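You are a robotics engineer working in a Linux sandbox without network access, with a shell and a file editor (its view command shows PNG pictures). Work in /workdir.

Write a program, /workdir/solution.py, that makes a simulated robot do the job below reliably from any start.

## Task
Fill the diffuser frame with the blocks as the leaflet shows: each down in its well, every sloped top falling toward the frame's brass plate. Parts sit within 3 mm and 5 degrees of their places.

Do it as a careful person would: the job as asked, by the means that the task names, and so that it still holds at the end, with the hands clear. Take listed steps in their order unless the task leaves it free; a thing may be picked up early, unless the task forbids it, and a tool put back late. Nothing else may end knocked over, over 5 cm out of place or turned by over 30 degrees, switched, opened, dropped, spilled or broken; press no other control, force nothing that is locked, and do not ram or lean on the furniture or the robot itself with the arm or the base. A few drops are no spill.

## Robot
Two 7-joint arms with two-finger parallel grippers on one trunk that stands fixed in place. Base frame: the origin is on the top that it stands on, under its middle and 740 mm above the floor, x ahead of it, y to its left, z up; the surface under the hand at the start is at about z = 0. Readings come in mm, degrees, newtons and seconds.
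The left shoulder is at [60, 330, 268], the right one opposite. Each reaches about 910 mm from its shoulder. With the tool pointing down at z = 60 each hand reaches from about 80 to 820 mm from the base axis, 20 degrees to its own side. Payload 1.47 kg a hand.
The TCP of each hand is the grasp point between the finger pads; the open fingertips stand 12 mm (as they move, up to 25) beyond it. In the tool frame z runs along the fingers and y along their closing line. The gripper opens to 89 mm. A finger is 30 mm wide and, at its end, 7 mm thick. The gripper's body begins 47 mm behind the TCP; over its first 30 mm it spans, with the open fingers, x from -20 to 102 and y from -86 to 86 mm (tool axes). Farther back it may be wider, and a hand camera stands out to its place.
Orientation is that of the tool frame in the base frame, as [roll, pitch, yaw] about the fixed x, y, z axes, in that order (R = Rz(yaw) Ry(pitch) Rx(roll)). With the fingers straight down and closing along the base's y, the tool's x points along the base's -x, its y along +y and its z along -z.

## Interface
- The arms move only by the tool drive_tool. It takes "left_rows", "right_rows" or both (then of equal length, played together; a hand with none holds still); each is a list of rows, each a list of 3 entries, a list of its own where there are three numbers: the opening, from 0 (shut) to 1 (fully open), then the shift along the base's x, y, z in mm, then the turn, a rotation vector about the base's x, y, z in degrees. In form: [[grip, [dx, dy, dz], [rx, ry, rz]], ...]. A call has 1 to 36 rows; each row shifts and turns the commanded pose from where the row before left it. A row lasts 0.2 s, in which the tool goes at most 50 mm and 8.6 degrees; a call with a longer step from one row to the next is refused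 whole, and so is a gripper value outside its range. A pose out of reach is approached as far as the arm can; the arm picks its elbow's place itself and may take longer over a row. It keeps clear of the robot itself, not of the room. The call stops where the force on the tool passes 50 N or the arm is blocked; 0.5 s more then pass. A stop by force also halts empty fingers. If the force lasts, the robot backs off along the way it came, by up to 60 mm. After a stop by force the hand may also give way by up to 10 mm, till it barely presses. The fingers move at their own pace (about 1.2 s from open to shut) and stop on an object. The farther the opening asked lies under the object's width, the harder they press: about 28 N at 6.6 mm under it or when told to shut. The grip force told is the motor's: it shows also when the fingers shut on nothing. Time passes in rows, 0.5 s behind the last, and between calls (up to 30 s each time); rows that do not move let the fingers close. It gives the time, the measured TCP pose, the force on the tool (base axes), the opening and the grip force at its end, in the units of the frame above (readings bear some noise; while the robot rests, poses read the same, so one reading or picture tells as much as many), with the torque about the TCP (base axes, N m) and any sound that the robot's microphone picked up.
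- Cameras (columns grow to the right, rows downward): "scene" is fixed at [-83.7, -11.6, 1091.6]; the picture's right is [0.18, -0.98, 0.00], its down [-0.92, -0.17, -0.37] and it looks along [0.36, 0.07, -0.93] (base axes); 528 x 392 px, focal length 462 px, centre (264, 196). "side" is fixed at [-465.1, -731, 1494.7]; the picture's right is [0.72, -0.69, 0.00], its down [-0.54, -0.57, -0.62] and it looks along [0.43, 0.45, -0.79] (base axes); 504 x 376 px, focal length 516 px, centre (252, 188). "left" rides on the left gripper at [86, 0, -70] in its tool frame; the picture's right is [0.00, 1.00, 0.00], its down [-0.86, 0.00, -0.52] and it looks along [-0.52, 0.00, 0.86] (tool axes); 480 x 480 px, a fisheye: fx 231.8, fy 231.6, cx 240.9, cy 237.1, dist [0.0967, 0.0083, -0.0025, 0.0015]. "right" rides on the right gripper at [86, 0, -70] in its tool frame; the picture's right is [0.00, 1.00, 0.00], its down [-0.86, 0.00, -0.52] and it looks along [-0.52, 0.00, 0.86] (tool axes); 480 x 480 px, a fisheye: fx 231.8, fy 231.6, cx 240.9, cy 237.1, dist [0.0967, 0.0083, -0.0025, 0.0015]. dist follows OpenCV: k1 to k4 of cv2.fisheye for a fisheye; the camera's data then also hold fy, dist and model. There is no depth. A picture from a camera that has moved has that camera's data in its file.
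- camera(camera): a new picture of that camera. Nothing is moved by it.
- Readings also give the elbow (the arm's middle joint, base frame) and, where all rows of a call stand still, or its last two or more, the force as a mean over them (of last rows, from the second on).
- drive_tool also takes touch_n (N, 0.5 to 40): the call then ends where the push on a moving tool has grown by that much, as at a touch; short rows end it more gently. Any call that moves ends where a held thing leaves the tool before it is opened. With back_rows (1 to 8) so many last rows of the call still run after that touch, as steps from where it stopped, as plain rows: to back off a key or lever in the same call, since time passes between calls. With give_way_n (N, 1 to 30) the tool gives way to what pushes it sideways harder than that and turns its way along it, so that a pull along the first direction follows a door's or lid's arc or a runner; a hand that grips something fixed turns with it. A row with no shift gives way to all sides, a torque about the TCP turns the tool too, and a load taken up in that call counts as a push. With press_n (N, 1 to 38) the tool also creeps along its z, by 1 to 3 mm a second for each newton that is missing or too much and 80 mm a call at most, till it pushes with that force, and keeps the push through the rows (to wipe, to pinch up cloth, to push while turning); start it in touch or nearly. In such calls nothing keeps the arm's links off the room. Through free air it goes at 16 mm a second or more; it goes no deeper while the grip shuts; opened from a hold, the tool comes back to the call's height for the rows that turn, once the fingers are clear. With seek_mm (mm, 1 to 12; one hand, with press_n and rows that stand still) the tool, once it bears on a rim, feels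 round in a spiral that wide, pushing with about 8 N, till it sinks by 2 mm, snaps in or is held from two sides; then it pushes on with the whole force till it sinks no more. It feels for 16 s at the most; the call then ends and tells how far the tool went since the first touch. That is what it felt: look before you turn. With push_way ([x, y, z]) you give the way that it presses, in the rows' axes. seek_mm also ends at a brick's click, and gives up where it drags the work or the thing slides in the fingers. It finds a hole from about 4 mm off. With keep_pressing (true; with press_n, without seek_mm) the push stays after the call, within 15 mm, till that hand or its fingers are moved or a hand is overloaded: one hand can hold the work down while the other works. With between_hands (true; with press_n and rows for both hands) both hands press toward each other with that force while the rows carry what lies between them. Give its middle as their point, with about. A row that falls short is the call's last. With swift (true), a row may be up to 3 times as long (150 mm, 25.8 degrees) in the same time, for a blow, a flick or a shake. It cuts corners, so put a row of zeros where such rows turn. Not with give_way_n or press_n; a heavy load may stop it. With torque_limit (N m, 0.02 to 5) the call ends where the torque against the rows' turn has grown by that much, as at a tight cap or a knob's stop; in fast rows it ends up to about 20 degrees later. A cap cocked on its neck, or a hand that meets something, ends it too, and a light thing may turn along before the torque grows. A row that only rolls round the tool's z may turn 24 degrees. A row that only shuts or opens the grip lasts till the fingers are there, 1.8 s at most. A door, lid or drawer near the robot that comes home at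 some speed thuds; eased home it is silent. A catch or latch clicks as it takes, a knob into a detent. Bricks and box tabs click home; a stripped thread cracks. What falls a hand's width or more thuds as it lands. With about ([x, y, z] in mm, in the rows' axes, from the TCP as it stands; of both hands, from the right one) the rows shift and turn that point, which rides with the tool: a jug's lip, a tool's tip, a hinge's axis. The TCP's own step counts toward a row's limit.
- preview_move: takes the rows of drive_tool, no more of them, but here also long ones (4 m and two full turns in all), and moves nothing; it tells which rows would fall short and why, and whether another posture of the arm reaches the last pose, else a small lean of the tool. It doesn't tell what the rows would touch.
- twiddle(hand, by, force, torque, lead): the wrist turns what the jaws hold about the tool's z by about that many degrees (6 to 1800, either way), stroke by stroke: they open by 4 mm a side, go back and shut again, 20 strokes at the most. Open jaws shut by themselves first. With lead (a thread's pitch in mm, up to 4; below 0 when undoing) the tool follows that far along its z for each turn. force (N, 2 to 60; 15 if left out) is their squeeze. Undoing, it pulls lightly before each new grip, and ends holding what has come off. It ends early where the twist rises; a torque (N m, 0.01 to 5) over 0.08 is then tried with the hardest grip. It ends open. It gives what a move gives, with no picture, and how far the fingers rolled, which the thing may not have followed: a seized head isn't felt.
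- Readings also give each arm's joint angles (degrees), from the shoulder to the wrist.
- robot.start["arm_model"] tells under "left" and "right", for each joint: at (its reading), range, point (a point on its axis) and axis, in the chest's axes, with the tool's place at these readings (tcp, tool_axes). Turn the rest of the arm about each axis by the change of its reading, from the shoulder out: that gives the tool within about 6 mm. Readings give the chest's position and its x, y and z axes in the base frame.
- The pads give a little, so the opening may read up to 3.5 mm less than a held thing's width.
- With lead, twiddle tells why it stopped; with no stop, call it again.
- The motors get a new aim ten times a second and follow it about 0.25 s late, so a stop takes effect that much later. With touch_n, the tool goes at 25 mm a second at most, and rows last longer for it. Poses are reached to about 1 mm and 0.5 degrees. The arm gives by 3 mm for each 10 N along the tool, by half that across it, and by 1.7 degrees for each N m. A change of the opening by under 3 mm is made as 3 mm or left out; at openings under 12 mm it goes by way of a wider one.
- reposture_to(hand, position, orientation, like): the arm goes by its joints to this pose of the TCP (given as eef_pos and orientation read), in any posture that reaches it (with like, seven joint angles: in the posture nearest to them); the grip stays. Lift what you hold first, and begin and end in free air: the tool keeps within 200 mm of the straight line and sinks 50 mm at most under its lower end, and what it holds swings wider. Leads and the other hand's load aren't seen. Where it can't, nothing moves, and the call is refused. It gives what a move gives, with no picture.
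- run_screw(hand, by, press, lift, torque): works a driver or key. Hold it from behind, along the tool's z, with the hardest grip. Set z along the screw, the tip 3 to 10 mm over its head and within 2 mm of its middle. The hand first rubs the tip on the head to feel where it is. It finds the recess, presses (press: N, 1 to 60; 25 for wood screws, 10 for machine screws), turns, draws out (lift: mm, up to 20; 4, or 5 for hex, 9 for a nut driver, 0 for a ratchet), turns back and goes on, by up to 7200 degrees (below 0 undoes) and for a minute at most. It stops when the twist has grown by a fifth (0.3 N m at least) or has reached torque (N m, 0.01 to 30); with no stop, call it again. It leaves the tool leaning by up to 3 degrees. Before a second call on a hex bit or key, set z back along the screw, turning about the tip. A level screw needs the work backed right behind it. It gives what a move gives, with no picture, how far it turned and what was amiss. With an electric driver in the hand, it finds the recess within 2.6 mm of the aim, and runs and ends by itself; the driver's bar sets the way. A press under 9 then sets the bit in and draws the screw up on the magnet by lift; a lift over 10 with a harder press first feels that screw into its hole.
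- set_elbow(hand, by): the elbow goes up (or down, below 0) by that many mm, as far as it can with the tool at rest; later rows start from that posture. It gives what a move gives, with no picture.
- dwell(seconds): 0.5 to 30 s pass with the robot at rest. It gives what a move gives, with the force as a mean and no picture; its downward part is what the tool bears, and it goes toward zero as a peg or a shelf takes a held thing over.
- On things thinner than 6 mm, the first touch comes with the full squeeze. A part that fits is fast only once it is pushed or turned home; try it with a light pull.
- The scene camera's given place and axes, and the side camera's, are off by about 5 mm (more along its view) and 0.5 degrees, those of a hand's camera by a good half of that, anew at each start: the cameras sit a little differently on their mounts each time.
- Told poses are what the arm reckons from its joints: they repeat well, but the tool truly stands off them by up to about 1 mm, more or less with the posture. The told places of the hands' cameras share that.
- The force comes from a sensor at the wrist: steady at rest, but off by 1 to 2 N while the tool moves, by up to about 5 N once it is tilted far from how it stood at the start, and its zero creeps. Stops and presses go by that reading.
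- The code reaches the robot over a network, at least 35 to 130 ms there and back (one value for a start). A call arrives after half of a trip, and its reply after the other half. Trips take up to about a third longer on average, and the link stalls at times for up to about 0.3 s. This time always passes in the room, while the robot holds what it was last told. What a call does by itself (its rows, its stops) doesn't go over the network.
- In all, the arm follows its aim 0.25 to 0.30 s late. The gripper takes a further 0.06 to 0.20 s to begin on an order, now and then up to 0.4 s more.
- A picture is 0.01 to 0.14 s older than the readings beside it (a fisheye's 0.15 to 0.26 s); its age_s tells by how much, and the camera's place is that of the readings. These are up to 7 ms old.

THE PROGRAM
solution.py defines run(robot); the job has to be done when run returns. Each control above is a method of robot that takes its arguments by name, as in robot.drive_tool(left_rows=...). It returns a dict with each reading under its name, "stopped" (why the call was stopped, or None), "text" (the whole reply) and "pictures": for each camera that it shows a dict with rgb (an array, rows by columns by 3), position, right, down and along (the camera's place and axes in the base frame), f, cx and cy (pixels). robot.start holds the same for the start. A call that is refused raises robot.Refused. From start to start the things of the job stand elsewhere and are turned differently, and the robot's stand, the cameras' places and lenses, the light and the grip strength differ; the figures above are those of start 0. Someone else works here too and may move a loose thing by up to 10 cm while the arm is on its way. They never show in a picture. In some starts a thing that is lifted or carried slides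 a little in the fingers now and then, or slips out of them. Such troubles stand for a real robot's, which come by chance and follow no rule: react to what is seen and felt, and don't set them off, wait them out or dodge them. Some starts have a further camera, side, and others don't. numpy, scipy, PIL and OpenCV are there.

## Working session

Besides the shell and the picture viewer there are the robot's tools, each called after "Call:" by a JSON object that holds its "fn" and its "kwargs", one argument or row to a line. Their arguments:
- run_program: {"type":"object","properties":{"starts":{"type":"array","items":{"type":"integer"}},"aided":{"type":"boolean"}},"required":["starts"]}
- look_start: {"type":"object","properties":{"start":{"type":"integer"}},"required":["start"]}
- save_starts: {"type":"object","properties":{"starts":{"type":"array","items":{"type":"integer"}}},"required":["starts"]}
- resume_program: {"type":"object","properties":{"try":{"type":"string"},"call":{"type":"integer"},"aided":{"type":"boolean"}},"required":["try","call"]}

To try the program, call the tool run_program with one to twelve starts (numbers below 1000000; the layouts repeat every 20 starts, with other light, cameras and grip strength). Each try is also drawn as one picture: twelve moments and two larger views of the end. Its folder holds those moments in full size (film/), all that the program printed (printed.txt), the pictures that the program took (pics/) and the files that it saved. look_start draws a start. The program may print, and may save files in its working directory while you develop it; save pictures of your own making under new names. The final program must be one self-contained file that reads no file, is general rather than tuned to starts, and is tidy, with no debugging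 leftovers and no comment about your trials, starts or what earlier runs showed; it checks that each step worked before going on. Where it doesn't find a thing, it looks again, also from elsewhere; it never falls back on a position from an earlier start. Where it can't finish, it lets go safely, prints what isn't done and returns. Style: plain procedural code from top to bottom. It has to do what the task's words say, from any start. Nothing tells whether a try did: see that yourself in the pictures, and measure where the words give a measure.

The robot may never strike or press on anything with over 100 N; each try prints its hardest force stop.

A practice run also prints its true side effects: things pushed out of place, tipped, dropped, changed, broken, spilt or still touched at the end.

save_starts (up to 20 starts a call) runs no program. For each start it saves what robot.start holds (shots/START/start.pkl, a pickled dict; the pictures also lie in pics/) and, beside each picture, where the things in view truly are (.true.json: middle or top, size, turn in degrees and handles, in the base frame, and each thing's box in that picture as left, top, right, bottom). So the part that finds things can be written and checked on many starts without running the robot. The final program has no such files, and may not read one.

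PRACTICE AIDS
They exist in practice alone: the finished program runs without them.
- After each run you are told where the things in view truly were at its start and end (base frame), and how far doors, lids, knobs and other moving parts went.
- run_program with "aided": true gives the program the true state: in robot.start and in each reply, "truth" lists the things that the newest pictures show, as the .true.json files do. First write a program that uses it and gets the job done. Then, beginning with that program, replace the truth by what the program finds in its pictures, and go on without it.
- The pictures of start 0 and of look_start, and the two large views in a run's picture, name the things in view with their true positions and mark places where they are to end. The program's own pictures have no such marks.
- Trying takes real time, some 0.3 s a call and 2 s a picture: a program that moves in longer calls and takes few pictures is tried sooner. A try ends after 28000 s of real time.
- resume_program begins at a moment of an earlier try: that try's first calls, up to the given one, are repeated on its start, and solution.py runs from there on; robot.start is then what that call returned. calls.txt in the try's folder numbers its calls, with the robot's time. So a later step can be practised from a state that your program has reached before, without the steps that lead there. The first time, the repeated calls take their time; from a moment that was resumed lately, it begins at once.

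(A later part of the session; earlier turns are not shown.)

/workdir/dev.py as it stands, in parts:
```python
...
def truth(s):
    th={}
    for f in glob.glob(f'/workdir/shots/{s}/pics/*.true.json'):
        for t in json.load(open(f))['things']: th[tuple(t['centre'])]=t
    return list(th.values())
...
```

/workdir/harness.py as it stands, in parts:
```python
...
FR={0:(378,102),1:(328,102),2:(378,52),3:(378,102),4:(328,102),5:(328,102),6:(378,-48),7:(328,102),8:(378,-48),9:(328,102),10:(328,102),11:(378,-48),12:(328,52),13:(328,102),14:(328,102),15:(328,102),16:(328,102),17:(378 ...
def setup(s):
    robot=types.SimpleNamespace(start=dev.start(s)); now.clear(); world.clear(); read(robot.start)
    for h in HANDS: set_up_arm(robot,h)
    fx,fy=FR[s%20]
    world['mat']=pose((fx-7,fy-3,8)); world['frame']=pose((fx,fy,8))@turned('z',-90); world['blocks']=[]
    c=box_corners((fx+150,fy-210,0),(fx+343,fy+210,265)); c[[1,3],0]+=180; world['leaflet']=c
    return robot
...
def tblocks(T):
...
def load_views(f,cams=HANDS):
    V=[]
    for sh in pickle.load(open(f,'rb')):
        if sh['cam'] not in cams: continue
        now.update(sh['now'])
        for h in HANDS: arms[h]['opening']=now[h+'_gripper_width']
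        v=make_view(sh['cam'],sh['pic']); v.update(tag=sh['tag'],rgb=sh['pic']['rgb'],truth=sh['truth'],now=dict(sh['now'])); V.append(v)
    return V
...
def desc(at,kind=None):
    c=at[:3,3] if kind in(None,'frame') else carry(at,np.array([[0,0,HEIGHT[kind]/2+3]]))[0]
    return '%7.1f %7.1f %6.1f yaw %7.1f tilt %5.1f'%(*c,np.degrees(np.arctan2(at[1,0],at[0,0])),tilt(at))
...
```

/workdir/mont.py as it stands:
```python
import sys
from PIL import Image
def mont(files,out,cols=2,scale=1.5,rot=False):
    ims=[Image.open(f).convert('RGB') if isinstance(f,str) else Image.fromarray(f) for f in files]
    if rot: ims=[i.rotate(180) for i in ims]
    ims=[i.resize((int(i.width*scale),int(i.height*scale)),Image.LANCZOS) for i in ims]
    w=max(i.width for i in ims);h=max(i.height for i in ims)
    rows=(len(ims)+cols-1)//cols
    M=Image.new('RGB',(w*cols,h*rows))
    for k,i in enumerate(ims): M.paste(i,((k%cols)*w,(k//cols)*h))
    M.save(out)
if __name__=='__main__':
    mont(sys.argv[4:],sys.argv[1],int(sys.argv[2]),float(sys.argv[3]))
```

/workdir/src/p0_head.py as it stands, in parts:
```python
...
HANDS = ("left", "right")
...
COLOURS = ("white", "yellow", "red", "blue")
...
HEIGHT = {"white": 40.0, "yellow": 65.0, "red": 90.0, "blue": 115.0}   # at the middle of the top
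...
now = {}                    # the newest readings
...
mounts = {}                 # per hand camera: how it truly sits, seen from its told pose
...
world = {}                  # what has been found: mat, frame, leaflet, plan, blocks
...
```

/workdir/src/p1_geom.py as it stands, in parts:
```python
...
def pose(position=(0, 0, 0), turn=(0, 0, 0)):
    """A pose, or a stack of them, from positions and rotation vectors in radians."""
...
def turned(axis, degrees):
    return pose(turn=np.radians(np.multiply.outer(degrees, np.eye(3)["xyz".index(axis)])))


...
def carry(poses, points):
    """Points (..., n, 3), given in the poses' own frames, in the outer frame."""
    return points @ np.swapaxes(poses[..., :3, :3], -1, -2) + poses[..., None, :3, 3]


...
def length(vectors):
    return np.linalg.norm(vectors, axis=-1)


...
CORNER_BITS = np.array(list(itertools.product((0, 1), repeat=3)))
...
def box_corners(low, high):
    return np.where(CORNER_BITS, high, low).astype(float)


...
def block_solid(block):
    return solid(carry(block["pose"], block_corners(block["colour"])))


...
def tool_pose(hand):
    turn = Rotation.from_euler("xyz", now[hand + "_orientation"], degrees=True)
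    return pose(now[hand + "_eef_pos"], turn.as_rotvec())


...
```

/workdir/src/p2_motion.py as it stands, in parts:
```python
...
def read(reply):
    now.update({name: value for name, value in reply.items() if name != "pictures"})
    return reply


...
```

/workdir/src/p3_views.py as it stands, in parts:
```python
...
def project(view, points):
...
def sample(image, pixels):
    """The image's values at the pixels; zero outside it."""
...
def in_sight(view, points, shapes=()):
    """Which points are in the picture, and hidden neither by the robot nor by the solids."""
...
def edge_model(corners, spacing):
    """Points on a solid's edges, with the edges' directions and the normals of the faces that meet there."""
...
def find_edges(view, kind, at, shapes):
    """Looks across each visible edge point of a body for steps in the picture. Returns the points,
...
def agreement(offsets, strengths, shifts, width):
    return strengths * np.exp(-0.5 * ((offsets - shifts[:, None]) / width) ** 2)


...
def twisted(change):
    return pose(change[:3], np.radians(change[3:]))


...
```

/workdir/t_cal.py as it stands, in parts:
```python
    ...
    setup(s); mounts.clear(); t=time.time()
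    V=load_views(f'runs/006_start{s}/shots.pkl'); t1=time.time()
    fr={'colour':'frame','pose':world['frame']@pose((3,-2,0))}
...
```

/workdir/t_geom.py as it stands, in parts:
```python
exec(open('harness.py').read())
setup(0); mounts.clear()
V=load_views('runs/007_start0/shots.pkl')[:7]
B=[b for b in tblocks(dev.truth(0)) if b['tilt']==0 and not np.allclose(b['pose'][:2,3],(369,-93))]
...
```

View /tmp/m.png

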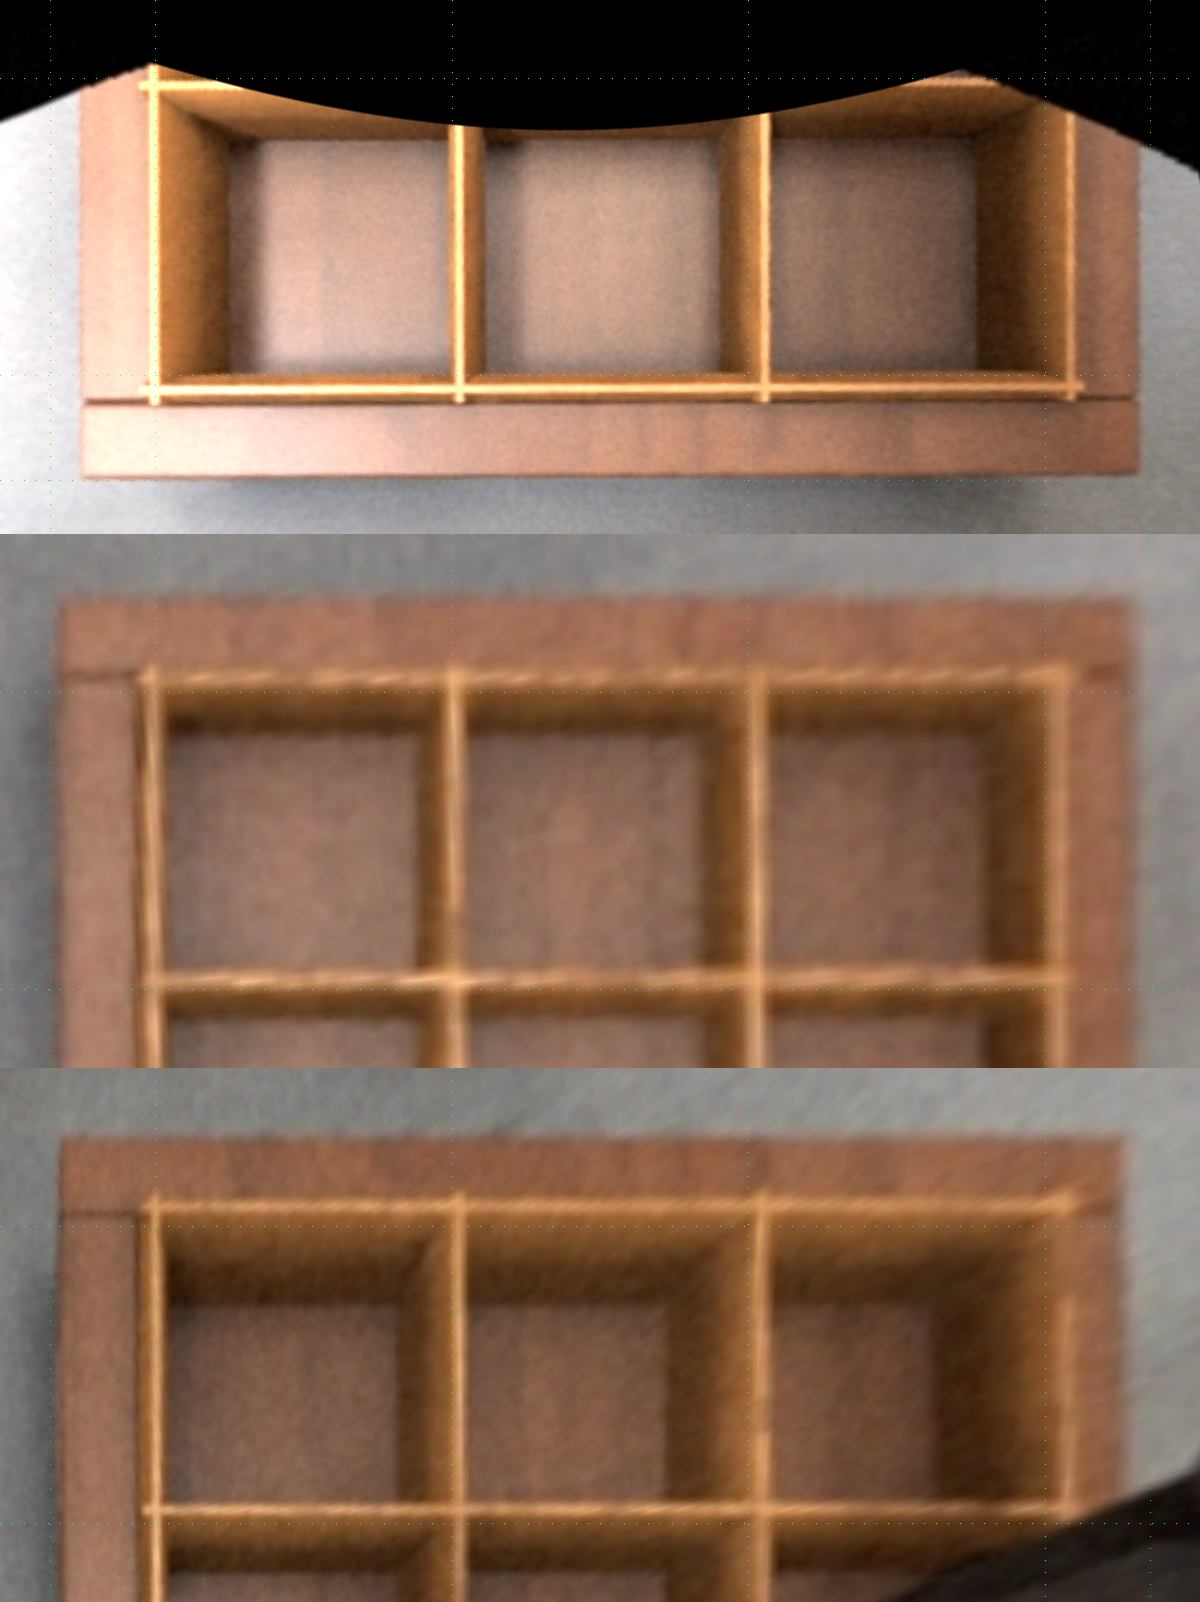

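```bash
cd /workdir; cat > t_geom2.py <<'EOF'
exec(open('harness.py').read())
from scipy.optimize import least_squares
def job(s,V):
    B=[b for b in tblocks(dev.truth(s)) if b['tilt']==0 and not (s==0 and np.allclose(b['pose'][:2,3],(369,-93))) and (b['pose'][0,3]-FR[s][0]+9)%95==0]
    F=world['frame']; SH=[block_solid(x) for x in tblocks(dev.truth(s))]
    # params: mounts 12, hx, hy, hz, cy, pitch, ridge z, block half, slope, dh
    x=np.r_[np.zeros(12),126.5,81,27,1.5,45,28,20,0.3,0]
    def corners(x,c):
        k=box_corners((-x[18],-x[18],0),(x[18],x[18],HEIGHT[c]+x[20])); k[:,2]+=CORNER_BITS[:,2]*x[19]*k[:,1]; return k
    def fcorn(x): return box_corners((-x[12],x[15]-x[13],0),(x[12],x[15]+x[13],x[14]))
    def ridges(x,G): return np.c_[G[:,0]*x[16],G[:,1]*x[16]+x[15],0*G[:,0]+x[17]]
    G=np.array([(i,j+t,0) for i in np.arange(-2.5,3) for j in (-1,0,1) for t in (-.3,-.15,0,.15,.3)]+[(i+t,j,1) for i in range(-2,3) for j in np.arange(-1.5,2) for t in (-.3,-.15,0,.15,.3)])
    def tri(c,P):  # trilinear weights of points in a hexahedron
        u=(P[:,0]-c[0,0])/(c[7,0]-c[0,0]); v=(P[:,1]-c[0,1])/(c[7,1]-c[0,1]); top=c[1,2]+(c[7,2]-c[1,2])*v; w=P[:,2]/top
        return np.prod(np.where(CORNER_BITS[None],np.c_[u,v,w][:,None],1-np.c_[u,v,w][:,None]),-1)
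    for it,wd in enumerate((4,2.5,1.5,1.2,1.2)):
        for h,p in zip(HANDS,(x[:6],x[6:12])): mounts[h]=twisted(p)
        MODELS['frame']=edge_model(fcorn(x),5.)
        for c in COLOURS: MODELS[c]=edge_model(corners(x,c),4.)
        obs=[]
        for v in V:
            for kind,at in [('frame',F)]+[(b['colour'],b['pose']) for b in B]:
                e=find_edges(v,kind,at,[z for z in SH if length(z['corners'][::2].mean(0)-at[:3,3])>5])
                if not e: continue
                p,pull,off,st=e; w=agreement(off,st,np.zeros(len(p)),wd); m=w.max(1)>.35; o=off[np.arange(len(p)),w.argmax(1)]
                if not m.any(): continue
                p,pull,o=p[m],pull[m],o[m]; px=project(v,p); r=project(v,p[:,None]+np.eye(3))-px[:,None]
                n=np.array([np.linalg.lstsq(a,b,rcond=None)[0] for a,b in zip(r,pull)])
                obs.append((v,kind,at,tri(fcorn(x) if kind=='frame' else corners(x,kind),carry(np.linalg.inv(at),p)),n,np.sum(px*n,1)+o))
            p=carry(F,ridges(x,G)); m=in_sight(v,p,SH)&(length(p-eye(v)[:3,3])<260)
            if m.sum()>3:
                g=G[m]; p=p[m]; px=project(v,p); al=project(v,p+np.where(g[:,2:]==1,F[:3,0],F[:3,1]))-px; al/=length(al)[:,None]; n=al[:,::-1]*(1,-1)
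                S=np.arange(-5,5.01,.1); pr=np.mean([sample(v['image'],px[:,None]+S[:,None]*n[:,None]+a*al[:,None])[...,:2].sum(-1) for a in (-2,-1,0,1,2)],0)
                cur=-ndimage.gaussian_filter1d(pr,8,axis=1,order=2)*np.exp(-.5*(S/wd/1.5)**2)
                obs.append((v,'ridge',F,g,n,np.sum(px*n,1)+S[cur.argmax(1)]))
        def res(x):
            for h,p in zip(HANDS,(x[:6],x[6:12])): mounts[h]=twisted(p)
            R=[np.sum(project(v,carry(at,ridges(x,W) if k=='ridge' else W@(fcorn(x) if k=='frame' else corners(x,k))))*n,1)-t for v,k,at,W,n,t in obs]
            return np.concatenate(R+[x[:12]/np.tile([3,3,3,.4,.4,.4],2)])
        r=least_squares(res,x,loss='soft_l1',f_scale=.5,max_nfev=6); x=r.x
    print(s,'mounts',x[:12].round(2).tolist(),'\n    hx hy hz cy pitch rz',x[12:18].round(2).tolist(),'half slope dh',x[18:].round(3).tolist(),'rms',np.median(np.abs(r.fun)).round(2))
setup(0); job(0,load_views('runs/007_start0/shots.pkl')[:7])
for s in (5,8,9,12,15):
    setup(s); job(s,[v for v in load_views(f'runs/006_start{s}/shots.pkl') if v['tag']!='survey'])
EOF
python t_geom2.py
```

```text
0 mounts [0.0, 0.0, 0.0, 0.0, 0.0, 0.0, 0.78, -1.99, 4.72, -0.04, -0.12, 0.26] 
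    hx hy hz cy pitch rz [126.34, 81.16, 23.49, 1.19, 45.24, 26.42] half slope dh [19.906, 0.284, -1.963] rms 0.29
5 mounts [1.23, 3.25, -4.16, 0.17, 0.07, 0.57, 1.97, 2.78, 1.75, 0.2, -0.2, -0.22] 
    hx hy hz cy pitch rz [126.22, 81.44, 24.04, -0.16, 45.02, 27.94] half slope dh [19.992, 0.293, -0.853] rms 0.48
8 mounts [2.21, 0.73, -1.15, 0.17, 0.11, -0.11, -1.32, 0.47, -2.76, -0.23, 0.02, -0.16] 
    hx hy hz cy pitch rz [126.65, 81.61, 22.37, 1.1, 45.2, 25.88] half slope dh [19.936, 0.287, -2.206] rms 0.4
9 mounts [2.61, 1.03, 2.2, 0.12, -0.15, 0.51, 2.88, -1.38, -2.14, -0.24, -0.07, -0.08] 
    hx hy hz cy pitch rz [126.12, 81.16, 24.13, 0.33, 44.98, 27.66] half slope dh [19.961, 0.304, -1.742] rms 0.43
12 mounts [-1.21, -1.75, 3.36, -0.13, 0.27, -0.07, -1.12, -0.32, -1.85, -0.13, 0.09, -0.26] 
    hx hy hz cy pitch rz [126.58, 81.66, 22.77, 1.08, 45.24, 26.23] half slope dh [19.924, 0.287, -1.779] rms 0.33
15 mounts [1.89, -0.08, 2.3, 0.36, -0.36, 0.35, 1.02, -0.75, -1.63, -0.18, 0.02, -0.0] 
    hx hy hz cy pitch rz [126.63, 81.66, 22.51, 0.95, 45.25, 26.15] half slope dh [19.936, 0.284, -1.99] rms 0.35
```

```bash
cd /workdir; cat > t_geom3.py <<'EOF'
exec(open('harness.py').read())
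def setm(c,dh,sl):
    k=box_corners((-19.95,-19.95,0),(19.95,19.95,HEIGHT[c]+dh)); k[:,2]+=CORNER_BITS[:,2]*sl*k[:,1]; MODELS[c]=edge_model(k,3.)
setup(0); mounts['right']=twisted(np.array([0.78, -1.99, 4.72, -0.04, -0.12, 0.26]))
V=load_views('runs/007_start0/shots.pkl')
for v in V[3:7]:
    now.update(v['now']); T=tool_pose('right'); t=[t for t in v['truth'] if t['size'][2]==46 and length(np.subtract(t['centre'][:2],T[:2,3]))<10][0]
    B=pose(t['centre'])@turned('z',t['yaw'])@pose((0,0,-23))
    for dh in (-3,-2,-1,0,1):
        setm('white',dh,0.287); at,sc,n=fit('white',B,[v],(5,5,5,5,5,5)); print(v['tag'],t['centre'],t['tilt'],dh,desc(at),round(sc,3),n)
M={5:[1.23, 3.25, -4.16, 0.17, 0.07, 0.57, 1.97, 2.78, 1.75, 0.2, -0.2, -0.22],12:[-1.21, -1.75, 3.36, -0.13, 0.27, -0.07, -1.12, -0.32, -1.85, -0.13, 0.09, -0.26]}
for s in M:
    setup(s); mounts['left']=twisted(np.array(M[s][:6])); mounts['right']=twisted(np.array(M[s][6:]))
    V=[v for v in load_views(f'runs/006_start{s}/shots.pkl')]
    for b in tblocks(dev.truth(s)):
        if b['tilt']>80:
            c=b['colour']; h=HEIGHT[c]+6; out=[]
            for dh in (-4,-3,-2,-1,0,1,2):
                setm(c,dh,.287)
                R=[fit(c,b['pose']@pose((0,0,h/2))@turned('x',e)@turned('z',r)@pose((0,0,-h/2)),V,(4,4,1,1,1,5)) for e in (0,180) for r in (0,90,180,270)]
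                at,sc,n=max(R,key=lambda r:r[1]); out.append(round(float(sc),3))
                if dh==0: d=desc(at,c)
            print(s,c,b['t']['centre'],b['t']['yaw'],d,out)
EOF
python t_geom3.py
```

```text
shut [369.0, -93.0, 31.0] 0 -3   369.3   -92.3   10.2 yaw  -180.0 tilt   0.7 0.741 69
shut [369.0, -93.0, 31.0] 0 -2   369.3   -92.9    9.0 yaw  -180.0 tilt   1.2 0.775 68
shut [369.0, -93.0, 31.0] 0 -1   369.3   -93.6    7.8 yaw   179.9 tilt   1.8 0.772 69
shut [369.0, -93.0, 31.0] 0 0   369.2   -94.2    6.7 yaw   179.9 tilt   2.3 0.743 69
shut [369.0, -93.0, 31.0] 0 1   369.3   -94.8    5.5 yaw   179.9 tilt   2.9 0.685 70
up [368.0, -94.0, 169.0] 3 -3   368.8   -93.9  148.8 yaw  -179.9 tilt   3.0 0.71 70
up [368.0, -94.0, 169.0] 3 -2   368.8   -94.3  147.8 yaw  -179.7 tilt   3.6 0.761 69
up [368.0, -94.0, 169.0] 3 -1   368.8   -94.8  147.0 yaw  -179.8 tilt   4.2 0.803 70
up [368.0, -94.0, 169.0] 3 0   368.8   -95.3  146.0 yaw  -179.8 tilt   4.7 0.818 69
up [368.0, -94.0, 169.0] 3 1   368.8   -95.8  144.9 yaw  -179.7 tilt   5.2 0.825 70
over [379.0, 102.0, 177.0] 3 -3   378.8   101.1  156.6 yaw   -90.7 tilt   3.1 0.77 68
over [379.0, 102.0, 177.0] 3 -2   379.3   101.2  155.5 yaw   -90.6 tilt   3.6 0.817 67
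over [379.0, 102.0, 177.0] 3 -1   379.9   101.1  154.4 yaw   -90.6 tilt   4.2 0.833 69
over [379.0, 102.0, 177.0] 3 0   380.3   101.1  153.4 yaw   -90.7 tilt   4.6 0.836 68
over [379.0, 102.0, 177.0] 3 1   381.0   101.1  152.3 yaw   -90.6 tilt   5.3 0.808 68
low [378.0, 102.0, 56.0] 3 -3   378.3   101.5   35.1 yaw   -90.9 tilt   3.8 0.673 73
low [378.0, 102.0, 56.0] 3 -2   378.2   101.5   34.3 yaw   -90.9 tilt   3.7 0.689 73
low [378.0, 102.0, 56.0] 3 -1   378.5   101.5   33.2 yaw   -91.0 tilt   3.9 0.728 75
low [378.0, 102.0, 56.0] 3 0   379.0   101.5   32.2 yaw   -90.9 tilt   4.4 0.75 75
low [378.0, 102.0, 56.0] 3 1   379.5   101.4   31.2 yaw   -91.0 tilt   4.9 0.752 75
5 red [154.0, 584.0, 20.0] -153.0   178.8   577.2   16.4 yaw   -54.3 tilt  88.7 [0.269, 0.235, 0.235, 0.237, 0.233, 0.235, 0.229]
5 blue [85.0, -155.0, 20.0] 147.0    83.7  -158.7   17.6 yaw    80.1 tilt  88.9 [0.357, 0.34, 0.338, 0.339, 0.314, 0.306, 0.31]
5 yellow [124.0, 438.0, 20.0] -64.0   137.8   430.7   18.2 yaw    14.9 tilt  88.8 [0.268, 0.256, 0.257, 0.261, 0.26, 0.273, 0.275]
12 red [104.0, -91.0, 20.0] 59.0    98.7  -102.9   21.5 yaw   152.7 tilt  91.9 [0.205, 0.158, 0.124, 0.12, 0.116, 0.113, 0.109]
12 blue [87.0, -147.0, 20.0] 38.0    85.0  -151.6   20.1 yaw  -120.4 tilt  88.2 [0.114, 0.109, 0.103, 0.069, 0.071, 0.071, 0.073]
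```

```bash
cd /workdir; cat > t_zoom.py <<'EOF'
exec(open('harness.py').read())
setup(0); mounts['right']=twisted(np.array([0.78, -1.99, 4.72, -0.04, -0.12, 0.26]))
V=load_views('runs/007_start0/shots.pkl')
v=V[2]; sc=5; x0,y0=180,215
im=cv2.resize(v['rgb'][y0:y0+160,x0:480],None,fx=sc,fy=sc,interpolation=cv2.INTER_CUBIC)
im=np.uint8(255*(im/255)**0.8)
for b in tblocks(dev.truth(0)):
    k=box_corners((-20,-20,0),(20,20,HEIGHT[b['colour']])); k[:,2]+=CORNER_BITS[:,2]*.287*k[:,1]
    P=b['pose'].copy(); P[2,3]=8
    for p in project(v,carry(P,k)): cv2.circle(im,tuple(int(round(x*16)) for x in (p-(x0,y0)+0.5)*sc-0.5),40,(0,255,255),-1,cv2.LINE_AA,4)
mont([im],'/tmp/m.png',1,1)
EOF
python t_zoom.py
```

```text
(no output)
```

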